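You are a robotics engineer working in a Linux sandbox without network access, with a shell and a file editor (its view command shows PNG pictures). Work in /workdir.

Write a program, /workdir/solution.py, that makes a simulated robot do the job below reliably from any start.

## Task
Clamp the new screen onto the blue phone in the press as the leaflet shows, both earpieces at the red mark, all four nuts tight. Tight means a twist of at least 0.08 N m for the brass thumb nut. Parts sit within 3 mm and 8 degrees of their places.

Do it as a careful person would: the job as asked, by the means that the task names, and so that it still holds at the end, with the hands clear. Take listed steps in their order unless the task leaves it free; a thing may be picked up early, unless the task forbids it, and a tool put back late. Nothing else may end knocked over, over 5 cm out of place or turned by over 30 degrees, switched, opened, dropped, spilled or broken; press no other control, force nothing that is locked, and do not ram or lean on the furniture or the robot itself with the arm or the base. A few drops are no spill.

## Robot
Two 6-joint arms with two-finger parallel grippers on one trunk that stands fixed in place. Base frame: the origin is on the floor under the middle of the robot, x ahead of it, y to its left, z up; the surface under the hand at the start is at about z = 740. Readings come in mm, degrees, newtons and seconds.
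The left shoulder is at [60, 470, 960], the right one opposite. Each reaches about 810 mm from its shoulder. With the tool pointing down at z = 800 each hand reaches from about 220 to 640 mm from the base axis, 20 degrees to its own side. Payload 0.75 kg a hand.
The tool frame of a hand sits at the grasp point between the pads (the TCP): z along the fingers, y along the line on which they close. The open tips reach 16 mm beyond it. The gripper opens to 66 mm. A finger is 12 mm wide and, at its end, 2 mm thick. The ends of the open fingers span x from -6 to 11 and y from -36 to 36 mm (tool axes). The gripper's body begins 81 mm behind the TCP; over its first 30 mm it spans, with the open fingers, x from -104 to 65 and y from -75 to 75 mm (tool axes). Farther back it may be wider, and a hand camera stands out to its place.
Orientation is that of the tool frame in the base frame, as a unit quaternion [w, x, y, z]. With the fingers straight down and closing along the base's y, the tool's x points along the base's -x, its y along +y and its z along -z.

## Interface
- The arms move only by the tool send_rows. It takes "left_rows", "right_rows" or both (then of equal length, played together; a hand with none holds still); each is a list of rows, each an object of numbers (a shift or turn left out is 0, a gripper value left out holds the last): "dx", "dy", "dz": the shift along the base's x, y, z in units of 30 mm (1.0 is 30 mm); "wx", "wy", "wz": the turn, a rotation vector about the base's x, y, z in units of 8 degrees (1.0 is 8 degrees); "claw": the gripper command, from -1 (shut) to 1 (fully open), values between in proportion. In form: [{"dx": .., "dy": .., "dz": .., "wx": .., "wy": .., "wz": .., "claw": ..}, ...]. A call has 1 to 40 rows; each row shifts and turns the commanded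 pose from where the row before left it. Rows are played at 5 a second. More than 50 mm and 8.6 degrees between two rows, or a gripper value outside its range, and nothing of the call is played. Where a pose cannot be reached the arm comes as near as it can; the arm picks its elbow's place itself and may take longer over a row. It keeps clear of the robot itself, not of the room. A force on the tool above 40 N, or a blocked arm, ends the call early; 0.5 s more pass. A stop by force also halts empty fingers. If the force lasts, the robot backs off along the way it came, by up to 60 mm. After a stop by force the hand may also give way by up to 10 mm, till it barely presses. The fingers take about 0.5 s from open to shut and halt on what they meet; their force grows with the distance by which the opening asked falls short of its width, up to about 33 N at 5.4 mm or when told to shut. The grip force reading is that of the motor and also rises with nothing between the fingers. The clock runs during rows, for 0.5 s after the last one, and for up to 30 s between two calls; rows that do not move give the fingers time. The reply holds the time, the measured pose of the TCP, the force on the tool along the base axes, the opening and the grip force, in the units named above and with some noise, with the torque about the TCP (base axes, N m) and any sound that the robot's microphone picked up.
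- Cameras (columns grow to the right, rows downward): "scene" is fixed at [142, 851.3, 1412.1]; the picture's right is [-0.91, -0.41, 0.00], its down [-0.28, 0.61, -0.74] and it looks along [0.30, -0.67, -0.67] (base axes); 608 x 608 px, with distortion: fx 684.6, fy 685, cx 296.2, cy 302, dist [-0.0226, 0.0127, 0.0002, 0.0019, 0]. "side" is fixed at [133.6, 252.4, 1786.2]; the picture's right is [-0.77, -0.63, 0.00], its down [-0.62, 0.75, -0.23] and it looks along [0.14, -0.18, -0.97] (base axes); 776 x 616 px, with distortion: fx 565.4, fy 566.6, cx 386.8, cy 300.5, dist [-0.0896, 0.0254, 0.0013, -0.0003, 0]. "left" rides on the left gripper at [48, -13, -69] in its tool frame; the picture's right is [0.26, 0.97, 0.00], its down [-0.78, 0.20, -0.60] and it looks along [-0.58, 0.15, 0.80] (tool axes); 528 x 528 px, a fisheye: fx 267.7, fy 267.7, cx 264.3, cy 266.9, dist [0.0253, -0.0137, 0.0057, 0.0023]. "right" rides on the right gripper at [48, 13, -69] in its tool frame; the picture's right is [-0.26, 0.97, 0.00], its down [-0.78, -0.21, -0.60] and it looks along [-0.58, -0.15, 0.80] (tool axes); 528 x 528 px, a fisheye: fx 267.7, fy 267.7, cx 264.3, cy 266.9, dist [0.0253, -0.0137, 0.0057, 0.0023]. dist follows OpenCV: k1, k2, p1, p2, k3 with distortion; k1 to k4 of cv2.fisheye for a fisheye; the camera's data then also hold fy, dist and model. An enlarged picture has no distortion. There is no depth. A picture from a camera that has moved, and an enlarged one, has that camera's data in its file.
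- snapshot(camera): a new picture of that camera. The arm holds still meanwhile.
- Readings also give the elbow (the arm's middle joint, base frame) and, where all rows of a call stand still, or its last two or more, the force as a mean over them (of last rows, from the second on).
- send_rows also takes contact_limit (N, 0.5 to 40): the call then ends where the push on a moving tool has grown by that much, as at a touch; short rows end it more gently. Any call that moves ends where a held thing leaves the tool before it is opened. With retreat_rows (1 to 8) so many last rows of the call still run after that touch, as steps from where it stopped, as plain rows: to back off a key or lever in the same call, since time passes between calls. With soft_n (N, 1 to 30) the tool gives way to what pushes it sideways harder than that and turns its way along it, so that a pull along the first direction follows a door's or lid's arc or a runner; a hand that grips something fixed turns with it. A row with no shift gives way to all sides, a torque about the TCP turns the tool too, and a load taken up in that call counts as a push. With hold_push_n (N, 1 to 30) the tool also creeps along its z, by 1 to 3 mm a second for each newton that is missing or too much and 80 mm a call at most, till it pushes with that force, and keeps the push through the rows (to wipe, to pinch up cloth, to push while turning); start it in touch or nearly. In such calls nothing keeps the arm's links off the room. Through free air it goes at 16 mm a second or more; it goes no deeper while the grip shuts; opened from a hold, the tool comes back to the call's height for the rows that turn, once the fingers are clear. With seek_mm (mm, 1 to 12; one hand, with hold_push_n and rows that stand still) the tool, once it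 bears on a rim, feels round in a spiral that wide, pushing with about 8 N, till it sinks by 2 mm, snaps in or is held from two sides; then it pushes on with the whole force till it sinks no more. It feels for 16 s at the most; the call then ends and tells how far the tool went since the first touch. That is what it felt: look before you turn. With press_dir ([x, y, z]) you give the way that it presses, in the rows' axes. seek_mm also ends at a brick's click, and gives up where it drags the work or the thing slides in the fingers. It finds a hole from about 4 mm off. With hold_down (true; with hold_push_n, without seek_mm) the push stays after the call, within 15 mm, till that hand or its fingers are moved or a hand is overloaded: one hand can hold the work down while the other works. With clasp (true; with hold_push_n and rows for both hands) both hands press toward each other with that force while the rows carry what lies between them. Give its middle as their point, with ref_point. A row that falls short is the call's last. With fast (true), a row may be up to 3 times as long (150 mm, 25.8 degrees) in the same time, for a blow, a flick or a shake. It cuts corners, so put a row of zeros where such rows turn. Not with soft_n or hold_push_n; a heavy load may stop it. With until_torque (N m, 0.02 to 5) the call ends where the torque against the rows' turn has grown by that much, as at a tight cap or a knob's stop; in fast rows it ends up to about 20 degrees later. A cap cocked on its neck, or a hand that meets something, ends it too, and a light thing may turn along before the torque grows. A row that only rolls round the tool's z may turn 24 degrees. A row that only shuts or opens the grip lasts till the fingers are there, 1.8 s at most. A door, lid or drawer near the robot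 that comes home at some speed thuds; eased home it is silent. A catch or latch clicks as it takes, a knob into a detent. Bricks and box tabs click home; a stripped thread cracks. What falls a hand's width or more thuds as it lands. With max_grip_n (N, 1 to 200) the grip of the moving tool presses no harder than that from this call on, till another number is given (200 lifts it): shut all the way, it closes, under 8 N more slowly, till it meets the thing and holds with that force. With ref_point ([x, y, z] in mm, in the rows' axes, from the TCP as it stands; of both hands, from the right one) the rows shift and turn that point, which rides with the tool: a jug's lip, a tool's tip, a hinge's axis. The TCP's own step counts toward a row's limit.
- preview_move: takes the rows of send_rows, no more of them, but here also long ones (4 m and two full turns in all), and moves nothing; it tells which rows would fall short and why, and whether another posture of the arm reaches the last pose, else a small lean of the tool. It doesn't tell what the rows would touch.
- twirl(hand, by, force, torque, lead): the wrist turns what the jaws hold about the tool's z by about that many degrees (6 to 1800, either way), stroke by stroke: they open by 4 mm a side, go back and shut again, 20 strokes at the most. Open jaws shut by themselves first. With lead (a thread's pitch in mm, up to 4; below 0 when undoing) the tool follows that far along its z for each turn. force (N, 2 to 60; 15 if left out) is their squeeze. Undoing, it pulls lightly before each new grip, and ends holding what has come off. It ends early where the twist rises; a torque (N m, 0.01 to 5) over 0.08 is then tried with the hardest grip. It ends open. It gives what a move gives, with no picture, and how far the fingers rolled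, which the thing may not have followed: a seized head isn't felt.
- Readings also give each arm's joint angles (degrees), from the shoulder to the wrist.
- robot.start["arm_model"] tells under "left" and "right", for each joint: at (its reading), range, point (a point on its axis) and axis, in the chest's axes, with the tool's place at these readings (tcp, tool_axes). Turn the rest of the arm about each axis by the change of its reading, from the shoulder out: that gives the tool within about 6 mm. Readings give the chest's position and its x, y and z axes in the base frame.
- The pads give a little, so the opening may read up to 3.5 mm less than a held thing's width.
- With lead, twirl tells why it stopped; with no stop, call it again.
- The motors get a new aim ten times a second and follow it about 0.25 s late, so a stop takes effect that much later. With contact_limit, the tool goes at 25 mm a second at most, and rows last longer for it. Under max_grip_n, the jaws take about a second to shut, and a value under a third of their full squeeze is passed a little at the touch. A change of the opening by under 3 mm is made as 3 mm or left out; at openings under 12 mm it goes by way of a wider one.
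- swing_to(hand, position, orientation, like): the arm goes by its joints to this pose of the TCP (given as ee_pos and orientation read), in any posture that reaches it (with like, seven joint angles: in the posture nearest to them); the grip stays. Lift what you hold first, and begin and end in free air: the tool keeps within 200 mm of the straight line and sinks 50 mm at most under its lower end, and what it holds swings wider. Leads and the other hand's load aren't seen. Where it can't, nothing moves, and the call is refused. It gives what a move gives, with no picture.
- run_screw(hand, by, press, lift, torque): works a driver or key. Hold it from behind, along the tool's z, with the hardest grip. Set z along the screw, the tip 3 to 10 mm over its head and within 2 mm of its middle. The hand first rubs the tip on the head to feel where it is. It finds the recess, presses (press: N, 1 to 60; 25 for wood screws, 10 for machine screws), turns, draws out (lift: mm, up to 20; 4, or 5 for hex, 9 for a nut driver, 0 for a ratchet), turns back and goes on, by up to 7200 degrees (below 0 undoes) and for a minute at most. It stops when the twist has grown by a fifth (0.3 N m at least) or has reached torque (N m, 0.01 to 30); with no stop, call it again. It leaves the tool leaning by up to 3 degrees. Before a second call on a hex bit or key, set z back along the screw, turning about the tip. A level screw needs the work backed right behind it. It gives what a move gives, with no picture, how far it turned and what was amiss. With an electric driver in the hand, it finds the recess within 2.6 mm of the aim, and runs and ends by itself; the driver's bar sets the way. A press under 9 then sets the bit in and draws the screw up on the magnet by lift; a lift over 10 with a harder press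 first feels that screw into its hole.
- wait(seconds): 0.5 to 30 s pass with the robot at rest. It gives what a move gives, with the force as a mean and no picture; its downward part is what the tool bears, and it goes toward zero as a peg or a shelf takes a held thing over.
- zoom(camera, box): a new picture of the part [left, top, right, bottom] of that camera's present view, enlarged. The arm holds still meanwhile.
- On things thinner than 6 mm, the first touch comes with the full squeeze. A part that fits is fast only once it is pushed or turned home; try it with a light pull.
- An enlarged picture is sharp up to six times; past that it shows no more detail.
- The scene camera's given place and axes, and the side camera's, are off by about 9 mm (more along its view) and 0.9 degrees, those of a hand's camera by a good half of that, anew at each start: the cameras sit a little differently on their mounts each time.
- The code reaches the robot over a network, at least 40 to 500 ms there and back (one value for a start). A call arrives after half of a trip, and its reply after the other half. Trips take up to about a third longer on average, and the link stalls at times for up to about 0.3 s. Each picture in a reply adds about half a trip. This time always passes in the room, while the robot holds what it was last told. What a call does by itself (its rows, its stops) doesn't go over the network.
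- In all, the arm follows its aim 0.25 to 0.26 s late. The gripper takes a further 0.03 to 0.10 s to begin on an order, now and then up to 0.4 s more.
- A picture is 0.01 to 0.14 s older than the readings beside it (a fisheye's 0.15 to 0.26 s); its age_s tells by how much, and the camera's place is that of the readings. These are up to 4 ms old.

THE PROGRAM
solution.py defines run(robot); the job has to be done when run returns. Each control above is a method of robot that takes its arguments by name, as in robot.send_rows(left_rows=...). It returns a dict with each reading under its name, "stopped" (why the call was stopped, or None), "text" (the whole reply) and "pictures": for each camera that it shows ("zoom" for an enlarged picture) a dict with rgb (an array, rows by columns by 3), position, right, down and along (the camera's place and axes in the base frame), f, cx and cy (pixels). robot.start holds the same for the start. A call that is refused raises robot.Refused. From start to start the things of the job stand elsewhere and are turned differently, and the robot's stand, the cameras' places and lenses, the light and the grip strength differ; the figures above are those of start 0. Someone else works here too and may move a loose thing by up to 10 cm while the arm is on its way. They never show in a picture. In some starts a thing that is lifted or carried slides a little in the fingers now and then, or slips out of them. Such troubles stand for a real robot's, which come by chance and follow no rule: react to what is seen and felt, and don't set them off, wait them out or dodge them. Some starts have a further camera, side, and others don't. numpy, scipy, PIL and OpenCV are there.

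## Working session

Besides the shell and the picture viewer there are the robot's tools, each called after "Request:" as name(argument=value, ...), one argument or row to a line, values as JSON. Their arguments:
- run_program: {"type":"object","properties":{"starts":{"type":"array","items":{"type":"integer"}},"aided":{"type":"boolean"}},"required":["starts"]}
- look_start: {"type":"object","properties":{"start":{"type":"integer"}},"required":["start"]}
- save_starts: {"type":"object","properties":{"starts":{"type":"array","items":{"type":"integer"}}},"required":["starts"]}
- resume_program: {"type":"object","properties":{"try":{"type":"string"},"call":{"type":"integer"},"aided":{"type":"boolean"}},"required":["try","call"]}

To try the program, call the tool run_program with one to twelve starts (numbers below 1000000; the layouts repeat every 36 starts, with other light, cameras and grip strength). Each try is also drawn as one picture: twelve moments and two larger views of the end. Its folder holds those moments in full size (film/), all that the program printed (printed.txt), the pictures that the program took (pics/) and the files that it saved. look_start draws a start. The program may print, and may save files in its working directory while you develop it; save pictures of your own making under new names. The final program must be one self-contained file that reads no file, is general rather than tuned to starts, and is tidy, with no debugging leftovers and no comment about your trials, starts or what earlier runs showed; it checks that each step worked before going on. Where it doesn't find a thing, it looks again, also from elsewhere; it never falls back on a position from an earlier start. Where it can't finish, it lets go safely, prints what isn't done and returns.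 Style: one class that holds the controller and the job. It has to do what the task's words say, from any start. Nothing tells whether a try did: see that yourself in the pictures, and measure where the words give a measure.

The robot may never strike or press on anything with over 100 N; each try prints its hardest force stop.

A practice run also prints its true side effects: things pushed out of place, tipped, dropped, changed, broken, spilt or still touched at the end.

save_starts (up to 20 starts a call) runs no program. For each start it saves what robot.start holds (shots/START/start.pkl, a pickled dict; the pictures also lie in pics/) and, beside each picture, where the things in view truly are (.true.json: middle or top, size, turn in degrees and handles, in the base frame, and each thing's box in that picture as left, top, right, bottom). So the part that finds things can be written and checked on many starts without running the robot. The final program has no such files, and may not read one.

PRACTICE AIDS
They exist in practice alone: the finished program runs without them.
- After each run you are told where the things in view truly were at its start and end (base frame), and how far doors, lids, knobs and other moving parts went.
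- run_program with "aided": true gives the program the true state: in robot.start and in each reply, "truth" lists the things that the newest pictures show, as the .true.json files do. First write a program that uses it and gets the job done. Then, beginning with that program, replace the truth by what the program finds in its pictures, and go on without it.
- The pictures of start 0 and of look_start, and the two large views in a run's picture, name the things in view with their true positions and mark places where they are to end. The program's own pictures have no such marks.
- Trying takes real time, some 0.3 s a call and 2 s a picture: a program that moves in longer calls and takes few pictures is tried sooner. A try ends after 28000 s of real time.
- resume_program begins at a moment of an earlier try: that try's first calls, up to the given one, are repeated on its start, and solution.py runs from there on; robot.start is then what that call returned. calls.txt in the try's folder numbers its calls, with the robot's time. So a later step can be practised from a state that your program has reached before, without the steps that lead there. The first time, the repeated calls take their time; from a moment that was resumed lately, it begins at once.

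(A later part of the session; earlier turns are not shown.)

Request:
run_program(
  starts=[396,397,398,399,400,401,402,403,404,405,406,407],
)

```text
start 396: the program ran to its end; ended at 2619 s after 1357 calls; force stops 0; side effects: none; picture: runs/082_start396/film.png
truly, at the start (base frame, mm): screen press middle [367.0, 159.0, 772.0], turned -83.0 degrees; orange corner stop middle [312.0, 404.0, 752.0], turned 45.0 degrees; orange corner stop middle [301.0, 509.0, 752.0], turned 17.0 degrees; orange corner stop middle [296.0, 338.0, 752.0], turned 31.0 degrees; orange corner stop middle [315.0, 285.0, 752.0], turned 89.0 degrees; green rubber pad middle [468.0, 497.0, 754.0], turned -89.0 degrees; open blue phone middle [469.0, 411.0, 757.0], turned -89.0 degrees; white screen bezel middle [471.0, 325.0, 754.0], turned -89.0 degrees; new phone screen middle [503.0, -24.0, 754.0], turned -82.0 degrees; yellow rubber pad middle [515.0, -109.0, 756.0], turned -82.0 degrees; pressure plate middle [528.0, -194.0, 758.0], turned -82.0 degrees; red clamp bar middle [248.0, -30.0, 745.0], turned -110.0 degrees; red clamp bar middle [295.0, -220.0, 745.0], turned -108.0 degrees; brass thumb nut middle [315.0, -2.0, 747.0], turned -62.0 degrees; brass thumb nut middle [366.0, -5.0, 747.0], turned -130.0 degrees; brass thumb nut middle [347.0, -64.0, 747.0], turned 68.0 degrees
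truly, at the end (base frame, mm): screen press middle [367.0, 147.0, 772.0], turned -72.0 degrees; orange corner stop middle [437.0, 137.0, 766.0], turned -71.0 degrees; orange corner stop middle [298.0, 156.0, 766.0], turned 109.0 degrees; orange corner stop middle [317.0, 98.0, 766.0], turned -162.0 degrees; orange corner stop middle [417.0, 196.0, 766.0], turned 19.0 degrees; green rubber pad middle [367.0, 147.0, 755.0], turned -71.0 degrees; open blue phone middle [367.0, 147.0, 761.0], turned -72.0 degrees; white screen bezel middle [367.0, 148.0, 765.0], turned -72.0 degrees; new phone screen middle [367.0, 147.0, 767.0], turned -72.0 degrees; yellow rubber pad middle [367.0, 147.0, 772.0], turned -73.0 degrees; pressure plate middle [367.0, 146.0, 779.0], turned 108.0 degrees; red clamp bar middle [395.0, 157.0, 789.0], turned -73.0 degrees; red clamp bar middle [339.0, 138.0, 789.0], turned 108.0 degrees; brass thumb nut middle [409.0, 115.0, 803.0], turned -55.0 degrees; brass thumb nut middle [382.0, 198.0, 803.0], turned -119.0 degrees; brass thumb nut middle [352.0, 96.0, 803.0], turned 80.0 degrees
The screen is clamped onto the phone, and all four nuts are tight.

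start 397: the program ran to its end; ended at 2293 s after 1407 calls; force stops 0; side effects: none; picture: runs/082_start397/film.png
truly, at the start (base frame, mm): screen press middle [465.0, 55.0, 772.0], turned 88.0 degrees; orange corner stop middle [285.0, 391.0, 752.0], turned -97.0 degrees; orange corner stop middle [362.0, 326.0, 752.0], turned -169.0 degrees; orange corner stop middle [401.0, 206.0, 752.0], turned 124.0 degrees; orange corner stop middle [289.0, 197.0, 752.0], turned 169.0 degrees; green rubber pad middle [532.0, 368.0, 754.0], turned -81.0 degrees; open blue phone middle [546.0, 283.0, 757.0], turned -81.0 degrees; white screen bezel middle [559.0, 198.0, 754.0], turned -81.0 degrees; new phone screen middle [527.0, -89.0, 754.0], turned -80.0 degrees; yellow rubber pad middle [542.0, -173.0, 756.0], turned -80.0 degrees; pressure plate middle [557.0, -258.0, 758.0], turned -80.0 degrees; red clamp bar middle [280.0, -296.0, 745.0], turned 95.0 degrees; red clamp bar middle [352.0, -310.0, 745.0], turned -96.0 degrees; brass thumb nut middle [363.0, -86.0, 747.0], turned 153.0 degrees; brass thumb nut middle [322.0, -157.0, 747.0], turned 174.0 degrees; brass thumb nut middle [293.0, -54.0, 747.0], turned 147.0 degrees
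truly, at the end (base frame, mm): screen press middle [434.0, 46.0, 772.0], turned 98.0 degrees; orange corner stop middle [500.0, 24.0, 766.0], turned -81.0 degrees; orange corner stop middle [492.0, 85.0, 766.0], turned 8.0 degrees; orange corner stop middle [367.0, 67.0, 766.0], turned 98.0 degrees; orange corner stop middle [375.0, 7.0, 766.0], turned -173.0 degrees; green rubber pad middle [433.0, 46.0, 755.0], turned 98.0 degrees; open blue phone middle [434.0, 45.0, 761.0], turned 98.0 degrees; white screen bezel middle [433.0, 45.0, 765.0], turned 98.0 degrees; new phone screen middle [434.0, 45.0, 767.0], turned 98.0 degrees; yellow rubber pad middle [434.0, 46.0, 772.0], turned 97.0 degrees; pressure plate middle [434.0, 46.0, 780.0], turned 98.0 degrees; red clamp bar middle [464.0, 49.0, 789.0], turned -82.0 degrees; red clamp bar middle [404.0, 41.0, 790.0], turned -83.0 degrees; brass thumb nut middle [398.0, 85.0, 803.0], turned -10.0 degrees; brass thumb nut middle [410.0, -2.0, 803.0], turned -3.0 degrees; brass thumb nut middle [457.0, 93.0, 803.0], turned -11.0 degrees
the corner stop is not where it was; looking again
The screen is clamped onto the phone, and all four nuts are tight.

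start 398: the program ran to its end; ended at 2476 s after 1371 calls; force stops 1, the hardest at 40 N; side effects: none; picture: runs/082_start398/film.png
truly, at the start (base frame, mm): screen press middle [486.0, 37.0, 772.0], turned -92.0 degrees; orange corner stop middle [322.0, -53.0, 752.0], turned 27.0 degrees; orange corner stop middle [386.0, 181.0, 752.0], turned 10.0 degrees; orange corner stop middle [351.0, 241.0, 752.0], turned 79.0 degrees; orange corner stop middle [366.0, 306.0, 752.0], turned -51.0 degrees; green rubber pad middle [551.0, 375.0, 754.0], turned -105.0 degrees; open blue phone middle [530.0, 291.0, 757.0], turned -105.0 degrees; white screen bezel middle [508.0, 208.0, 754.0], turned -105.0 degrees; new phone screen middle [550.0, -100.0, 754.0], turned -97.0 degrees; yellow rubber pad middle [540.0, -185.0, 756.0], turned -97.0 degrees; pressure plate middle [530.0, -271.0, 758.0], turned -97.0 degrees; red clamp bar middle [359.0, -351.0, 745.0], turned -4.0 degrees; red clamp bar middle [293.0, -146.0, 745.0], turned -121.0 degrees; brass thumb nut middle [287.0, 56.0, 747.0], turned 98.0 degrees; brass thumb nut middle [394.0, -100.0, 747.0], turned -104.0 degrees; brass thumb nut middle [406.0, -214.0, 747.0], turned -85.0 degrees
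truly, at the end (base frame, mm): screen press middle [494.0, 39.0, 772.0], turned -89.0 degrees; orange corner stop middle [557.0, 9.0, 766.0], turned -90.0 degrees; orange corner stop middle [557.0, 70.0, 766.0], turned 1.0 degrees; orange corner stop middle [431.0, 8.0, 766.0], turned -180.0 degrees; orange corner stop middle [430.0, 69.0, 766.0], turned 89.0 degrees; green rubber pad middle [494.0, 39.0, 755.0], turned -89.0 degrees; open blue phone middle [494.0, 39.0, 761.0], turned -90.0 degrees; white screen bezel middle [495.0, 39.0, 765.0], turned -89.0 degrees; new phone screen middle [493.0, 39.0, 767.0], turned -89.0 degrees; yellow rubber pad middle [494.0, 39.0, 772.0], turned -89.0 degrees; pressure plate middle [493.0, 38.0, 779.0], turned -89.0 degrees; red clamp bar middle [464.0, 38.0, 789.0], turned 91.0 degrees; red clamp bar middle [523.0, 39.0, 790.0], turned 91.0 degrees; brass thumb nut middle [523.0, 83.0, 803.0], turned 99.0 degrees; brass thumb nut middle [464.0, -5.0, 803.0], turned -100.0 degrees; brass thumb nut middle [463.0, 83.0, 803.0], turned -109.0 degrees
the clamp bar is not where it was; looking again
the left arm was stopped: stopped in row 4 (left hand): the force on the tool passed its limit at 40 N (the readings are from after the stop); the commanded pose is now the measured one; looking again
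The screen is clamped onto the phone, and all four nuts are tight.

start 399: the program ran to its end; ended at 2798 s after 1768 calls; force stops 0; side effects: none; picture: runs/082_start399/film.png
truly, at the start (base frame, mm): screen press middle [559.0, 93.0, 772.0], turned -97.0 degrees; orange corner stop middle [440.0, 408.0, 752.0], turned -8.0 degrees; orange corner stop middle [403.0, 34.0, 752.0], turned 164.0 degrees; orange corner stop middle [388.0, 469.0, 752.0], turned -123.0 degrees; orange corner stop middle [399.0, 100.0, 752.0], turned 45.0 degrees; green rubber pad middle [634.0, 429.0, 754.0], turned -102.0 degrees; open blue phone middle [616.0, 345.0, 757.0], turned -102.0 degrees; white screen bezel middle [597.0, 261.0, 754.0], turned -102.0 degrees; new phone screen middle [564.0, -44.0, 754.0], turned -90.0 degrees; yellow rubber pad middle [564.0, -130.0, 756.0], turned -90.0 degrees; pressure plate middle [564.0, -216.0, 758.0], turned -90.0 degrees; red clamp bar middle [370.0, 218.0, 745.0], turned -72.0 degrees; red clamp bar middle [557.0, -294.0, 745.0], turned 170.0 degrees; brass thumb nut middle [405.0, -42.0, 747.0], turned 112.0 degrees; brass thumb nut middle [322.0, -46.0, 747.0], turned 97.0 degrees; brass thumb nut middle [430.0, -98.0, 747.0], turned -57.0 degrees
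truly, at the end (base frame, mm): screen press middle [550.0, 109.0, 772.0], turned -87.0 degrees; orange corner stop middle [488.0, 75.0, 766.0], turned -177.0 degrees; orange corner stop middle [614.0, 81.0, 766.0], turned -86.0 degrees; orange corner stop middle [611.0, 142.0, 766.0], turned 4.0 degrees; orange corner stop middle [485.0, 136.0, 766.0], turned 93.0 degrees; green rubber pad middle [549.0, 108.0, 755.0], turned 93.0 degrees; open blue phone middle [549.0, 108.0, 761.0], turned -88.0 degrees; white screen bezel middle [549.0, 109.0, 765.0], turned 93.0 degrees; new phone screen middle [549.0, 108.0, 767.0], turned -88.0 degrees; yellow rubber pad middle [549.0, 108.0, 772.0], turned -88.0 degrees; pressure plate middle [549.0, 108.0, 779.0], turned 92.0 degrees; red clamp bar middle [519.0, 107.0, 789.0], turned -87.0 degrees; red clamp bar middle [579.0, 109.0, 790.0], turned -87.0 degrees; brass thumb nut middle [577.0, 154.0, 803.0], turned 98.0 degrees; brass thumb nut middle [517.0, 151.0, 803.0], turned 93.0 degrees; brass thumb nut middle [582.0, 66.0, 803.0], turned -78.0 degrees
the corner stop is not where it was; looking again
The screen is clamped onto the phone, and all four nuts are tight.

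start 400: the program ran to its end; ended at 2186 s after 1284 calls; force stops 0; side effects: none; picture: runs/082_start400/film.png
truly, at the start (base frame, mm): screen press middle [473.0, 53.0, 772.0], turned -99.0 degrees; orange corner stop middle [358.0, 413.0, 752.0], turned -102.0 degrees; orange corner stop middle [288.0, 212.0, 752.0], turned 75.0 degrees; orange corner stop middle [338.0, 215.0, 752.0], turned 177.0 degrees; orange corner stop middle [354.0, 343.0, 752.0], turned 107.0 degrees; green rubber pad middle [509.0, 376.0, 754.0], turned -102.0 degrees; open blue phone middle [491.0, 292.0, 757.0], turned -102.0 degrees; white screen bezel middle [474.0, 208.0, 754.0], turned -102.0 degrees; new phone screen middle [570.0, -97.0, 754.0], turned -87.0 degrees; yellow rubber pad middle [575.0, -182.0, 756.0], turned -87.0 degrees; pressure plate middle [579.0, -268.0, 758.0], turned -87.0 degrees; red clamp bar middle [318.0, -91.0, 745.0], turned 118.0 degrees; red clamp bar middle [336.0, -267.0, 745.0], turned -104.0 degrees; brass thumb nut middle [426.0, -90.0, 747.0], turned -166.0 degrees; brass thumb nut middle [404.0, -176.0, 747.0], turned -125.0 degrees; brass thumb nut middle [442.0, -243.0, 747.0], turned -1.0 degrees
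truly, at the end (base frame, mm): screen press middle [439.0, 54.0, 772.0], turned -94.0 degrees; orange corner stop middle [499.0, 19.0, 766.0], turned -92.0 degrees; orange corner stop middle [378.0, 89.0, 766.0], turned 87.0 degrees; orange corner stop middle [374.0, 27.0, 766.0], turned 175.0 degrees; orange corner stop middle [503.0, 81.0, 766.0], turned -5.0 degrees; green rubber pad middle [439.0, 54.0, 755.0], turned -93.0 degrees; open blue phone middle [439.0, 53.0, 761.0], turned -94.0 degrees; white screen bezel middle [439.0, 55.0, 765.0], turned -94.0 degrees; new phone screen middle [439.0, 55.0, 767.0], turned -94.0 degrees; yellow rubber pad middle [439.0, 53.0, 772.0], turned 86.0 degrees; pressure plate middle [438.0, 53.0, 779.0], turned 86.0 degrees; red clamp bar middle [468.0, 53.0, 790.0], turned 86.0 degrees; red clamp bar middle [409.0, 55.0, 789.0], turned -94.0 degrees; brass thumb nut middle [406.0, 12.0, 803.0], turned -174.0 degrees; brass thumb nut middle [466.0, 8.0, 803.0], turned -132.0 degrees; brass thumb nut middle [412.0, 100.0, 803.0], turned -23.0 degrees
the clamp bar is not where it was; looking again
The screen is clamped onto the phone, and all four nuts are tight.

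start 401: the program ran to its end; ended at 2595 s after 1467 calls; force stops 2, the hardest at 40 N; side effects: none; picture: runs/082_start401/film.png
truly, at the start (base frame, mm): screen press middle [503.0, -5.0, 772.0], turned -88.0 degrees; orange corner stop middle [464.0, 322.0, 752.0], turned -42.0 degrees; orange corner stop middle [338.0, 17.0, 752.0], turned -19.0 degrees; orange corner stop middle [421.0, 112.0, 752.0], turned 6.0 degrees; orange corner stop middle [437.0, 250.0, 752.0], turned 176.0 degrees; green rubber pad middle [605.0, 339.0, 754.0], turned -87.0 degrees; open blue phone middle [609.0, 254.0, 757.0], turned -87.0 degrees; white screen bezel middle [614.0, 168.0, 754.0], turned -87.0 degrees; new phone screen middle [596.0, -168.0, 754.0], turned -101.0 degrees; yellow rubber pad middle [579.0, -252.0, 756.0], turned -101.0 degrees; pressure plate middle [562.0, -336.0, 758.0], turned -101.0 degrees; red clamp bar middle [387.0, -153.0, 745.0], turned -80.0 degrees; red clamp bar middle [321.0, -277.0, 745.0], turned 85.0 degrees; brass thumb nut middle [335.0, -81.0, 747.0], turned -78.0 degrees; brass thumb nut middle [441.0, -233.0, 747.0], turned -54.0 degrees; brass thumb nut middle [392.0, -314.0, 747.0], turned 77.0 degrees
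truly, at the end (base frame, mm): screen press middle [472.0, 10.0, 772.0], turned -99.0 degrees; orange corner stop middle [404.0, -9.0, 766.0], turned 170.0 degrees; orange corner stop middle [539.0, 30.0, 766.0], turned -9.0 degrees; orange corner stop middle [529.0, -30.0, 766.0], turned -100.0 degrees; orange corner stop middle [414.0, 51.0, 766.0], turned 81.0 degrees; green rubber pad middle [472.0, 10.0, 755.0], turned -99.0 degrees; open blue phone middle [471.0, 10.0, 761.0], turned -100.0 degrees; white screen bezel middle [472.0, 10.0, 765.0], turned -100.0 degrees; new phone screen middle [472.0, 10.0, 767.0], turned -99.0 degrees; yellow rubber pad middle [472.0, 11.0, 771.0], turned 81.0 degrees; pressure plate middle [472.0, 10.0, 779.0], turned 81.0 degrees; red clamp bar middle [502.0, 5.0, 789.0], turned -99.0 degrees; red clamp bar middle [443.0, 15.0, 789.0], turned 80.0 degrees; brass thumb nut middle [435.0, -28.0, 803.0], turned -87.0 degrees; brass thumb nut middle [508.0, 49.0, 803.0], turned 80.0 degrees; brass thumb nut middle [449.0, 59.0, 803.0], turned 55.0 degrees
the right arm was stopped: stopped in row 2 (right hand): the force on the tool passed its limit at 40 N (the readings are from after the stop); the commanded pose is now the measured one; looking again
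the right arm was stopped: stopped in row 4 (right hand): the force on the tool passed its limit at 40 N (the readings are from after the stop); the commanded pose is now the measured one; looking again
The screen is clamped onto the phone, and all four nuts are tight.

start 402: the program ran to its end; ended at 2669 s after 1774 calls; force stops 1, the hardest at 40 N; side effects: none; picture: runs/082_start402/film.png
truly, at the start (base frame, mm): screen press middle [533.0, 53.0, 772.0], turned -90.0 degrees; orange corner stop middle [382.0, 322.0, 752.0], turned 145.0 degrees; orange corner stop middle [481.0, 288.0, 752.0], turned -91.0 degrees; orange corner stop middle [400.0, 52.0, 752.0], turned -73.0 degrees; orange corner stop middle [389.0, 233.0, 752.0], turned 137.0 degrees; green rubber pad middle [618.0, 365.0, 754.0], turned -85.0 degrees; open blue phone middle [626.0, 279.0, 757.0], turned -85.0 degrees; white screen bezel middle [633.0, 193.0, 754.0], turned -85.0 degrees; new phone screen middle [603.0, -97.0, 754.0], turned -99.0 degrees; yellow rubber pad middle [589.0, -182.0, 756.0], turned -99.0 degrees; pressure plate middle [575.0, -267.0, 758.0], turned -99.0 degrees; red clamp bar middle [371.0, 154.0, 745.0], turned -155.0 degrees; red clamp bar middle [395.0, -361.0, 745.0], turned -178.0 degrees; brass thumb nut middle [331.0, 39.0, 747.0], turned 78.0 degrees; brass thumb nut middle [398.0, -30.0, 747.0], turned 99.0 degrees; brass thumb nut middle [411.0, -238.0, 747.0], turned -113.0 degrees
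truly, at the end (base frame, mm): screen press middle [531.0, 49.0, 772.0], turned -85.0 degrees; orange corner stop middle [596.0, 24.0, 766.0], turned -84.0 degrees; orange corner stop middle [465.0, 74.0, 766.0], turned 96.0 degrees; orange corner stop middle [591.0, 85.0, 766.0], turned 5.0 degrees; orange corner stop middle [470.0, 13.0, 766.0], turned -175.0 degrees; green rubber pad middle [531.0, 49.0, 755.0], turned -85.0 degrees; open blue phone middle [530.0, 49.0, 761.0], turned -85.0 degrees; white screen bezel middle [530.0, 50.0, 765.0], turned -85.0 degrees; new phone screen middle [531.0, 50.0, 767.0], turned -85.0 degrees; yellow rubber pad middle [531.0, 49.0, 772.0], turned -85.0 degrees; pressure plate middle [531.0, 48.0, 779.0], turned 95.0 degrees; red clamp bar middle [501.0, 47.0, 789.0], turned -85.0 degrees; red clamp bar middle [560.0, 52.0, 789.0], turned 95.0 degrees; brass thumb nut middle [557.0, 96.0, 803.0], turned 86.0 degrees; brass thumb nut middle [497.0, 90.0, 803.0], turned 105.0 degrees; brass thumb nut middle [565.0, 8.0, 803.0], turned -103.0 degrees
the right arm was stopped: stopped in row 6 (right hand): the held thing left the tool; the commanded pose is now the measured one; looking again
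the left arm was stopped: stopped in row 4 (left hand): the held thing left the tool; the commanded pose is now the measured one; looking again
the left arm was stopped: stopped in row 3 (left hand): the held thing left the tool; the commanded pose is now the measured one; looking again
the bezel does not go between the stops; looking again
the right arm was stopped: stopped in row 5 (right hand): the held thing left the tool; the commanded pose is now the measured one; looking again
the thumb nut is not where it was; looking again
the left arm was stopped: stopped in row 2 (left hand): the force on the tool passed its limit at 40 N (the readings are from after the stop); the commanded pose is now the measured one; looking again
The screen is clamped onto the phone, and all four nuts are tight.

start 403: the program ran to its end; ended at 2118 s after 1411 calls; force stops 1, the hardest at 40 N; side effects: none; picture: runs/082_start403/film.png
truly, at the start (base frame, mm): screen press middle [473.0, -2.0, 772.0], turned -93.0 degrees; orange corner stop middle [347.0, -40.0, 752.0], turned 169.0 degrees; orange corner stop middle [377.0, 113.0, 752.0], turned -52.0 degrees; orange corner stop middle [321.0, 309.0, 752.0], turned 36.0 degrees; orange corner stop middle [294.0, 223.0, 752.0], turned 6.0 degrees; green rubber pad middle [563.0, 316.0, 754.0], turned -110.0 degrees; open blue phone middle [533.0, 235.0, 757.0], turned -110.0 degrees; white screen bezel middle [503.0, 154.0, 754.0], turned -110.0 degrees; new phone screen middle [558.0, -184.0, 754.0], turned -100.0 degrees; yellow rubber pad middle [544.0, -269.0, 756.0], turned -100.0 degrees; pressure plate middle [529.0, -354.0, 758.0], turned -100.0 degrees; red clamp bar middle [285.0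, -10.0, 745.0], turned 80.0 degrees; red clamp bar middle [294.0, -319.0, 745.0], turned 127.0 degrees; brass thumb nut middle [368.0, -105.0, 747.0], turned 0.0 degrees; brass thumb nut middle [386.0, -167.0, 747.0], turned -23.0 degrees; brass thumb nut middle [301.0, -176.0, 747.0], turned -63.0 degrees
truly, at the end (base frame, mm): screen press middle [495.0, -13.0, 772.0], turned -101.0 degrees; orange corner stop middle [551.0, -55.0, 766.0], turned -101.0 degrees; orange corner stop middle [563.0, 5.0, 766.0], turned -11.0 degrees; orange corner stop middle [439.0, 30.0, 766.0], turned 80.0 degrees; orange corner stop middle [427.0, -30.0, 766.0], turned 169.0 degrees; green rubber pad middle [495.0, -13.0, 755.0], turned -101.0 degrees; open blue phone middle [495.0, -12.0, 761.0], turned -101.0 degrees; white screen bezel middle [495.0, -13.0, 765.0], turned -102.0 degrees; new phone screen middle [495.0, -13.0, 767.0], turned -101.0 degrees; yellow rubber pad middle [496.0, -12.0, 771.0], turned 79.0 degrees; pressure plate middle [496.0, -12.0, 779.0], turned 79.0 degrees; red clamp bar middle [466.0, -6.0, 789.0], turned 79.0 degrees; red clamp bar middle [525.0, -18.0, 789.0], turned 79.0 degrees; brass thumb nut middle [516.0, -62.0, 803.0], turned -25.0 degrees; brass thumb nut middle [474.0, 36.0, 803.0], turned -51.0 degrees; brass thumb nut middle [457.0, -50.0, 803.0], turned -90.0 degrees
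the corner stop is not where it was; looking again
the left arm was stopped: stopped in row 4 (left hand): the force on the tool passed its limit at 40 N (the readings are from after the stop); the commanded pose is now the measured one; looking again
The screen is clamped onto the phone, and all four nuts are tight.

start 404: the program ran to its end; ended at 1951 s after 1286 calls; force stops 0; side effects: none; picture: runs/082_start404/film.png
truly, at the start (base frame, mm): screen press middle [465.0, -4.0, 772.0], turned -97.0 degrees; orange corner stop middle [432.0, -125.0, 752.0], turned -80.0 degrees; orange corner stop middle [294.0, 174.0, 752.0], turned -48.0 degrees; orange corner stop middle [305.0, 249.0, 752.0], turned -34.0 degrees; orange corner stop middle [318.0, 34.0, 752.0], turned 21.0 degrees; green rubber pad middle [428.0, 321.0, 754.0], turned -79.0 degrees; open blue phone middle [444.0, 237.0, 757.0], turned -79.0 degrees; white screen bezel middle [460.0, 152.0, 754.0], turned -79.0 degrees; new phone screen middle [556.0, -166.0, 754.0], turned -93.0 degrees; yellow rubber pad middle [552.0, -252.0, 756.0], turned -93.0 degrees; pressure plate middle [547.0, -337.0, 758.0], turned -93.0 degrees; red clamp bar middle [313.0, -167.0, 745.0], turned -131.0 degrees; red clamp bar middle [336.0, -322.0, 745.0], turned -83.0 degrees; brass thumb nut middle [312.0, -88.0, 747.0], turned -98.0 degrees; brass thumb nut middle [416.0, -244.0, 747.0], turned 167.0 degrees; brass thumb nut middle [400.0, -187.0, 747.0], turned -144.0 degrees
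truly, at the end (base frame, mm): screen press middle [450.0, -9.0, 772.0], turned -100.0 degrees; orange corner stop middle [383.0, -28.0, 766.0], turned 169.0 degrees; orange corner stop middle [507.0, -50.0, 766.0], turned -100.0 degrees; orange corner stop middle [393.0, 32.0, 766.0], turned 81.0 degrees; orange corner stop middle [517.0, 11.0, 766.0], turned -9.0 degrees; green rubber pad middle [450.0, -9.0, 755.0], turned 81.0 degrees; open blue phone middle [450.0, -8.0, 761.0], turned -100.0 degrees; white screen bezel middle [450.0, -9.0, 765.0], turned -100.0 degrees; new phone screen middle [451.0, -9.0, 767.0], turned -100.0 degrees; yellow rubber pad middle [450.0, -9.0, 772.0], turned 80.0 degrees; pressure plate middle [450.0, -9.0, 779.0], turned -100.0 degrees; red clamp bar middle [421.0, -3.0, 789.0], turned -100.0 degrees; red clamp bar middle [479.0, -14.0, 790.0], turned 80.0 degrees; brass thumb nut middle [413.0, -47.0, 803.0], turned -124.0 degrees; brass thumb nut middle [428.0, 40.0, 803.0], turned 138.0 degrees; brass thumb nut middle [472.0, -57.0, 803.0], turned -165.0 degrees
The screen is clamped onto the phone, and all four nuts are tight.

start 405: the program ran to its end; ended at 2524 s after 1500 calls; force stops 0; side effects: none; picture: runs/082_start405/film.png
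truly, at the start (base frame, mm): screen press middle [484.0, 107.0, 772.0], turned -86.0 degrees; orange corner stop middle [336.0, 361.0, 752.0], turned 57.0 degrees; orange corner stop middle [425.0, 314.0, 752.0], turned -58.0 degrees; orange corner stop middle [323.0, 265.0, 752.0], turned 77.0 degrees; orange corner stop middle [348.0, 418.0, 752.0], turned -33.0 degrees; green rubber pad middle [574.0, 442.0, 754.0], turned -86.0 degrees; open blue phone middle [579.0, 356.0, 757.0], turned -86.0 degrees; white screen bezel middle [585.0, 270.0, 754.0], turned -86.0 degrees; new phone screen middle [529.0, -90.0, 754.0], turned -99.0 degrees; yellow rubber pad middle [516.0, -175.0, 756.0], turned -99.0 degrees; pressure plate middle [503.0, -260.0, 758.0], turned -99.0 degrees; red clamp bar middle [304.0, 4.0, 745.0], turned -172.0 degrees; red clamp bar middle [325.0, -286.0, 745.0], turned -176.0 degrees; brass thumb nut middle [284.0, -86.0, 747.0], turned -83.0 degrees; brass thumb nut middle [389.0, -90.0, 747.0], turned 141.0 degrees; brass thumb nut middle [346.0, -180.0, 747.0], turned -81.0 degrees
truly, at the end (base frame, mm): screen press middle [467.0, 92.0, 772.0], turned -79.0 degrees; orange corner stop middle [535.0, 74.0, 766.0], turned -79.0 degrees; orange corner stop middle [523.0, 134.0, 766.0], turned 11.0 degrees; orange corner stop middle [411.0, 50.0, 766.0], turned -169.0 degrees; orange corner stop middle [399.0, 110.0, 766.0], turned 101.0 degrees; green rubber pad middle [467.0, 92.0, 755.0], turned 102.0 degrees; open blue phone middle [467.0, 91.0, 761.0], turned -79.0 degrees; white screen bezel middle [467.0, 91.0, 765.0], turned 101.0 degrees; new phone screen middle [468.0, 92.0, 767.0], turned -79.0 degrees; yellow rubber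 pad middle [467.0, 91.0, 772.0], turned -79.0 degrees; pressure plate middle [467.0, 92.0, 780.0], turned -79.0 degrees; red clamp bar middle [497.0, 98.0, 789.0], turned 101.0 degrees; red clamp bar middle [438.0, 86.0, 789.0], turned 101.0 degrees; brass thumb nut middle [488.0, 141.0, 803.0], turned -84.0 degrees; brass thumb nut middle [505.0, 55.0, 803.0], turned 137.0 degrees; brass thumb nut middle [429.0, 129.0, 803.0], turned -88.0 degrees
the corner stop is not where it was; looking again
the right arm was stopped: stopped in row 8 (right hand): the held thing left the tool; the commanded pose is now the measured one; looking again
The screen is clamped onto the phone, and all four nuts are tight.

start 406: the program ran to its end; ended at 2163 s after 1396 calls; force stops 0; side effects: none; picture: runs/082_start406/film.png
truly, at the start (base frame, mm): screen press middle [419.0, 52.0, 772.0], turned -88.0 degrees; orange corner stop middle [289.0, 162.0, 752.0], turned 157.0 degrees; orange corner stop middle [376.0, 216.0, 752.0], turned -177.0 degrees; orange corner stop middle [270.0, 41.0, 752.0], turned -91.0 degrees; orange corner stop middle [383.0, 357.0, 752.0], turned -140.0 degrees; green rubber pad middle [511.0, 357.0, 754.0], turned -92.0 degrees; open blue phone middle [508.0, 271.0, 757.0], turned -92.0 degrees; white screen bezel middle [504.0, 185.0, 754.0], turned -92.0 degrees; new phone screen middle [520.0, -105.0, 754.0], turned -87.0 degrees; yellow rubber pad middle [525.0, -191.0, 756.0], turned -87.0 degrees; pressure plate middle [530.0, -277.0, 758.0], turned -87.0 degrees; red clamp bar middle [263.0, -114.0, 745.0], turned -93.0 degrees; red clamp bar middle [364.0, -326.0, 745.0], turned 11.0 degrees; brass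 thumb nut middle [280.0, -16.0, 747.0], turned -24.0 degrees; brass thumb nut middle [330.0, -60.0, 747.0], turned -145.0 degrees; brass thumb nut middle [328.0, -147.0, 747.0], turned 61.0 degrees
truly, at the end (base frame, mm): screen press middle [403.0, 39.0, 772.0], turned -96.0 degrees; orange corner stop middle [462.0, 1.0, 766.0], turned -96.0 degrees; orange corner stop middle [336.0, 15.0, 766.0], turned 173.0 degrees; orange corner stop middle [469.0, 62.0, 766.0], turned -7.0 degrees; orange corner stop middle [343.0, 76.0, 766.0], turned 85.0 degrees; green rubber pad middle [403.0, 39.0, 755.0], turned -96.0 degrees; open blue phone middle [403.0, 39.0, 761.0], turned -97.0 degrees; white screen bezel middle [403.0, 39.0, 765.0], turned -96.0 degrees; new phone screen middle [403.0, 39.0, 767.0], turned -96.0 degrees; yellow rubber pad middle [402.0, 40.0, 772.0], turned -97.0 degrees; pressure plate middle [402.0, 38.0, 779.0], turned -96.0 degrees; red clamp bar middle [432.0, 35.0, 789.0], turned 84.0 degrees; red clamp bar middle [373.0, 43.0, 790.0], turned 84.0 degrees; brass thumb nut middle [368.0, -2.0, 803.0], turned -33.0 degrees; brass thumb nut middle [437.0, 79.0, 803.0], turned -158.0 degrees; brass thumb nut middle [428.0, -8.0, 803.0], turned 52.0 degrees
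the corner stop is not where it was; looking again
the right arm was stopped: stopped in row 7 (right hand): the held thing left the tool; the commanded pose is now the measured one; looking again
The screen is clamped onto the phone, and all four nuts are tight.

start 407: the program ran to its end; ended at 2321 s after 1464 calls; force stops 0; side effects: none; picture: runs/082_start407/film.png
truly, at the start (base frame, mm): screen press middle [437.0, 53.0, 772.0], turned -94.0 degrees; orange corner stop middle [301.0, -26.0, 752.0], turned -151.0 degrees; orange corner stop middle [367.0, 375.0, 752.0], turned -17.0 degrees; orange corner stop middle [277.0, 46.0, 752.0], turned 1.0 degrees; orange corner stop middle [365.0, 187.0, 752.0], turned -115.0 degrees; green rubber pad middle [523.0, 360.0, 754.0], turned -90.0 degrees; open blue phone middle [523.0, 274.0, 757.0], turned -90.0 degrees; white screen bezel middle [523.0, 188.0, 754.0], turned -90.0 degrees; new phone screen middle [532.0, -100.0, 754.0], turned -93.0 degrees; yellow rubber pad middle [528.0, -186.0, 756.0], turned -93.0 degrees; pressure plate middle [523.0, -272.0, 758.0], turned -93.0 degrees; red clamp bar middle [289.0, 142.0, 745.0], turned 76.0 degrees; red clamp bar middle [255.0, -183.0, 745.0], turned 119.0 degrees; brass thumb nut middle [332.0, -103.0, 747.0], turned -6.0 degrees; brass thumb nut middle [327.0, -204.0, 747.0], turned -72.0 degrees; brass thumb nut middle [363.0, -311.0, 747.0], turned -68.0 degrees
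truly, at the end (base frame, mm): screen press middle [427.0, 36.0, 772.0], turned -84.0 degrees; orange corner stop middle [361.0, 60.0, 766.0], turned 96.0 degrees; orange corner stop middle [493.0, 12.0, 766.0], turned -83.0 degrees; orange corner stop middle [487.0, 73.0, 766.0], turned 6.0 degrees; orange corner stop middle [368.0, -2.0, 766.0], turned -174.0 degrees; green rubber pad middle [427.0, 35.0, 755.0], turned 96.0 degrees; open blue phone middle [427.0, 36.0, 761.0], turned -84.0 degrees; white screen bezel middle [427.0, 36.0, 765.0], turned 96.0 degrees; new phone screen middle [428.0, 35.0, 767.0], turned -84.0 degrees; yellow rubber pad middle [427.0, 36.0, 772.0], turned 96.0 degrees; pressure plate middle [427.0, 36.0, 780.0], turned 96.0 degrees; red clamp bar middle [458.0, 38.0, 789.0], turned 96.0 degrees; red clamp bar middle [398.0, 33.0, 790.0], turned 96.0 degrees; brass thumb nut middle [402.0, -11.0, 803.0], turned -19.0 degrees; brass thumb nut middle [462.0, -5.0, 803.0], turned -83.0 degrees; brass thumb nut middle [393.0, 76.0, 803.0], turned -74.0 degrees
the right arm was stopped: stopped in row 1 (right hand): the held thing left the tool; the commanded pose is now the measured one; looking again
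The screen is clamped onto the phone, and all four nuts are tight.
```

```bash
cd /workdir; python3 - <<'E'
import glob,cv2,numpy as np
ims=[]
for s in range(396,408):
    fs=sorted((f for f in glob.glob(f'runs/082_start{s}/pics/*.png') if 'zoom' not in f and '/000_' not in f),key=lambda f:int(f.split('/')[-1].split('_')[0]))
    im=cv2.imread(fs[-1])
    hsv=cv2.cvtColor(im,cv2.COLOR_BGR2HSV);m=((hsv[...,0]>5)&(hsv[...,0]<17)&(hsv[...,1]>170)&(hsv[...,2]>110)).astype(np.uint8)
    ys,xs=np.nonzero(cv2.morphologyEx(m,cv2.MORPH_OPEN,np.ones((2,2))))
    cx,cy=(int(np.median(xs)),int(np.median(ys))) if len(xs) else (264,150)
    cx,cy=np.clip([cx,cy],125,528-125)
    c=cv2.resize(im[cy-125:cy+125,cx-125:cx+125],(400,400),interpolation=cv2.INTER_CUBIC)
    ims.append(cv2.putText(c,str(s),(5,22),0,0.7,(0,255,255),2))
cv2.imwrite('/tmp/end.png',np.vstack([np.hstack(ims[i:i+4]) for i in (0,4,8)]))
E
cmp solution.py fallback_082.py && cmp solution.py runs/082_start407/solution.py && echo same; cat runs/082_start*/printed.txt | sed 's/; looking again//;s/in row [0-9]* //;s/left arm/arm/;s/right arm/arm/;s/(\(left\|right\) hand)//' | cut -c1-90 | sort | uniq -c
```

```text
same
     12 The screen is clamped onto the phone, and all four nuts are tight.
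      5 the arm was stopped: stopped : the force on the tool passed its limit at 40 N (the reading
      7 the arm was stopped: stopped : the held thing left the tool; the commanded pose is now the
      1 the bezel does not go between the stops
      2 the clamp bar is not where it was
      5 the corner stop is not where it was
      1 the thumb nut is not where it was
```

View /tmp/end.png

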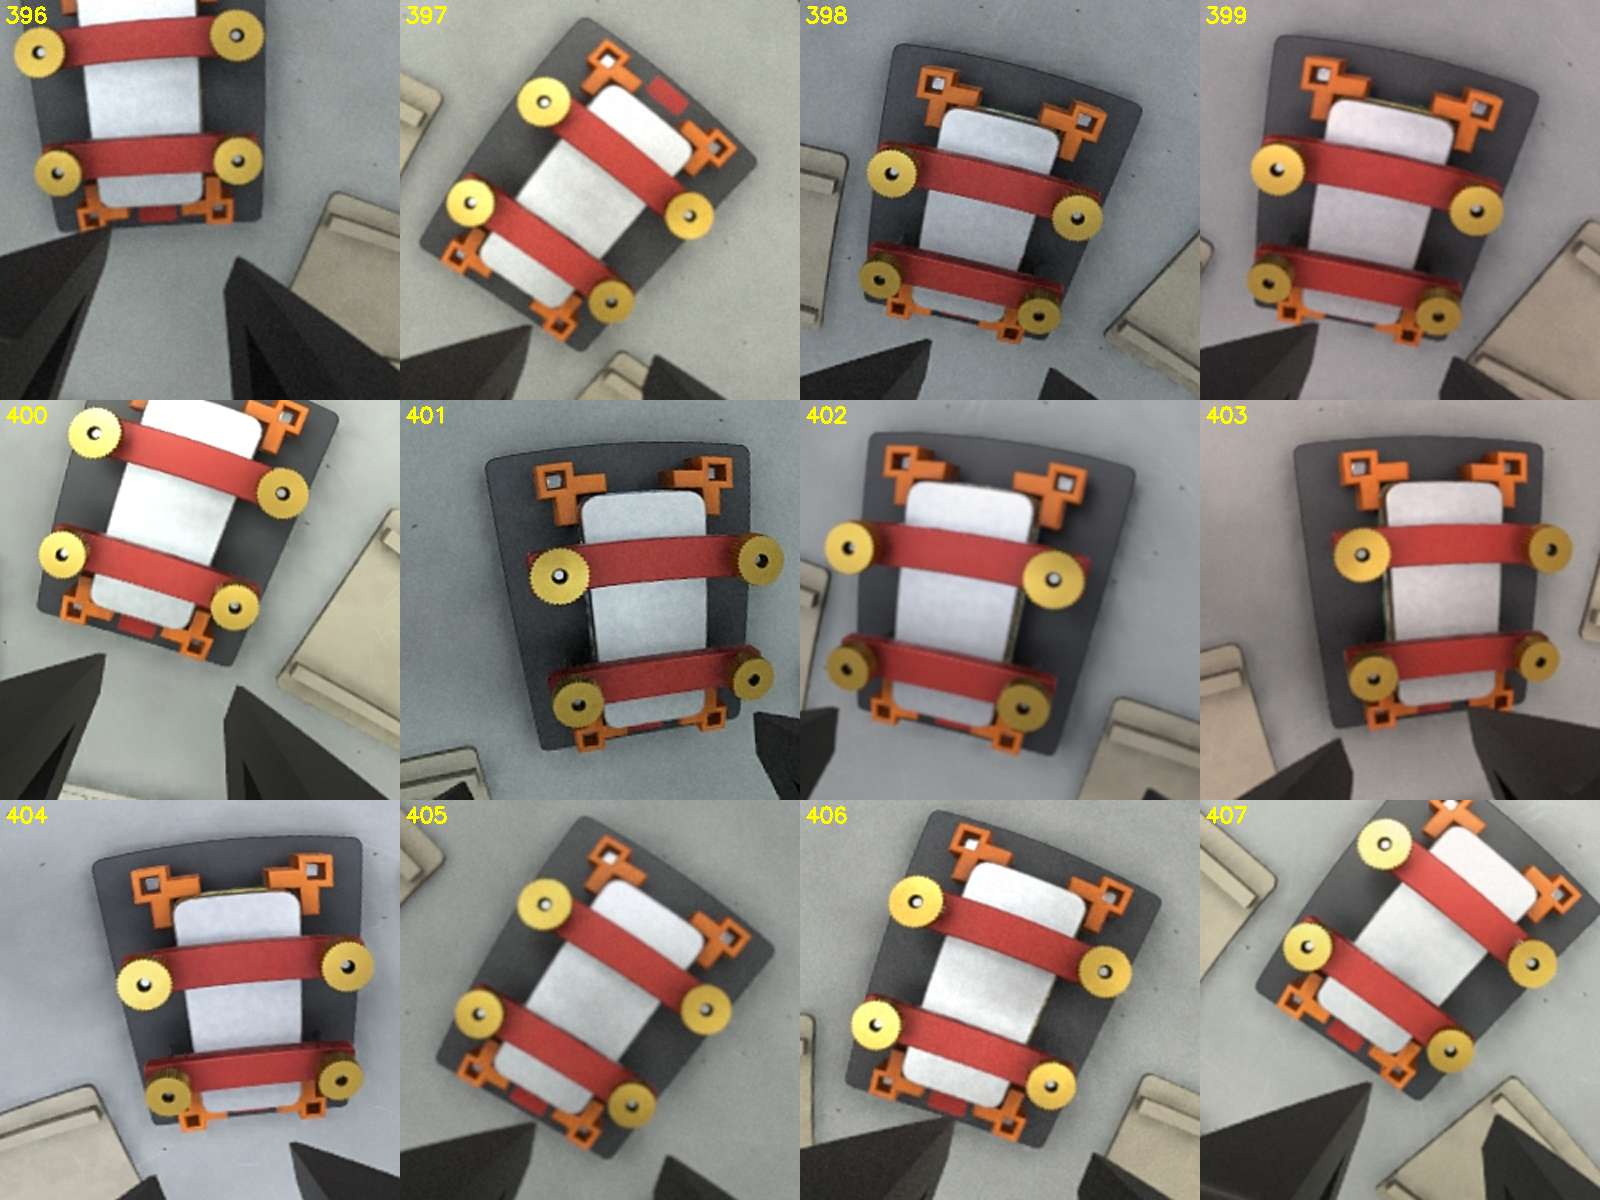

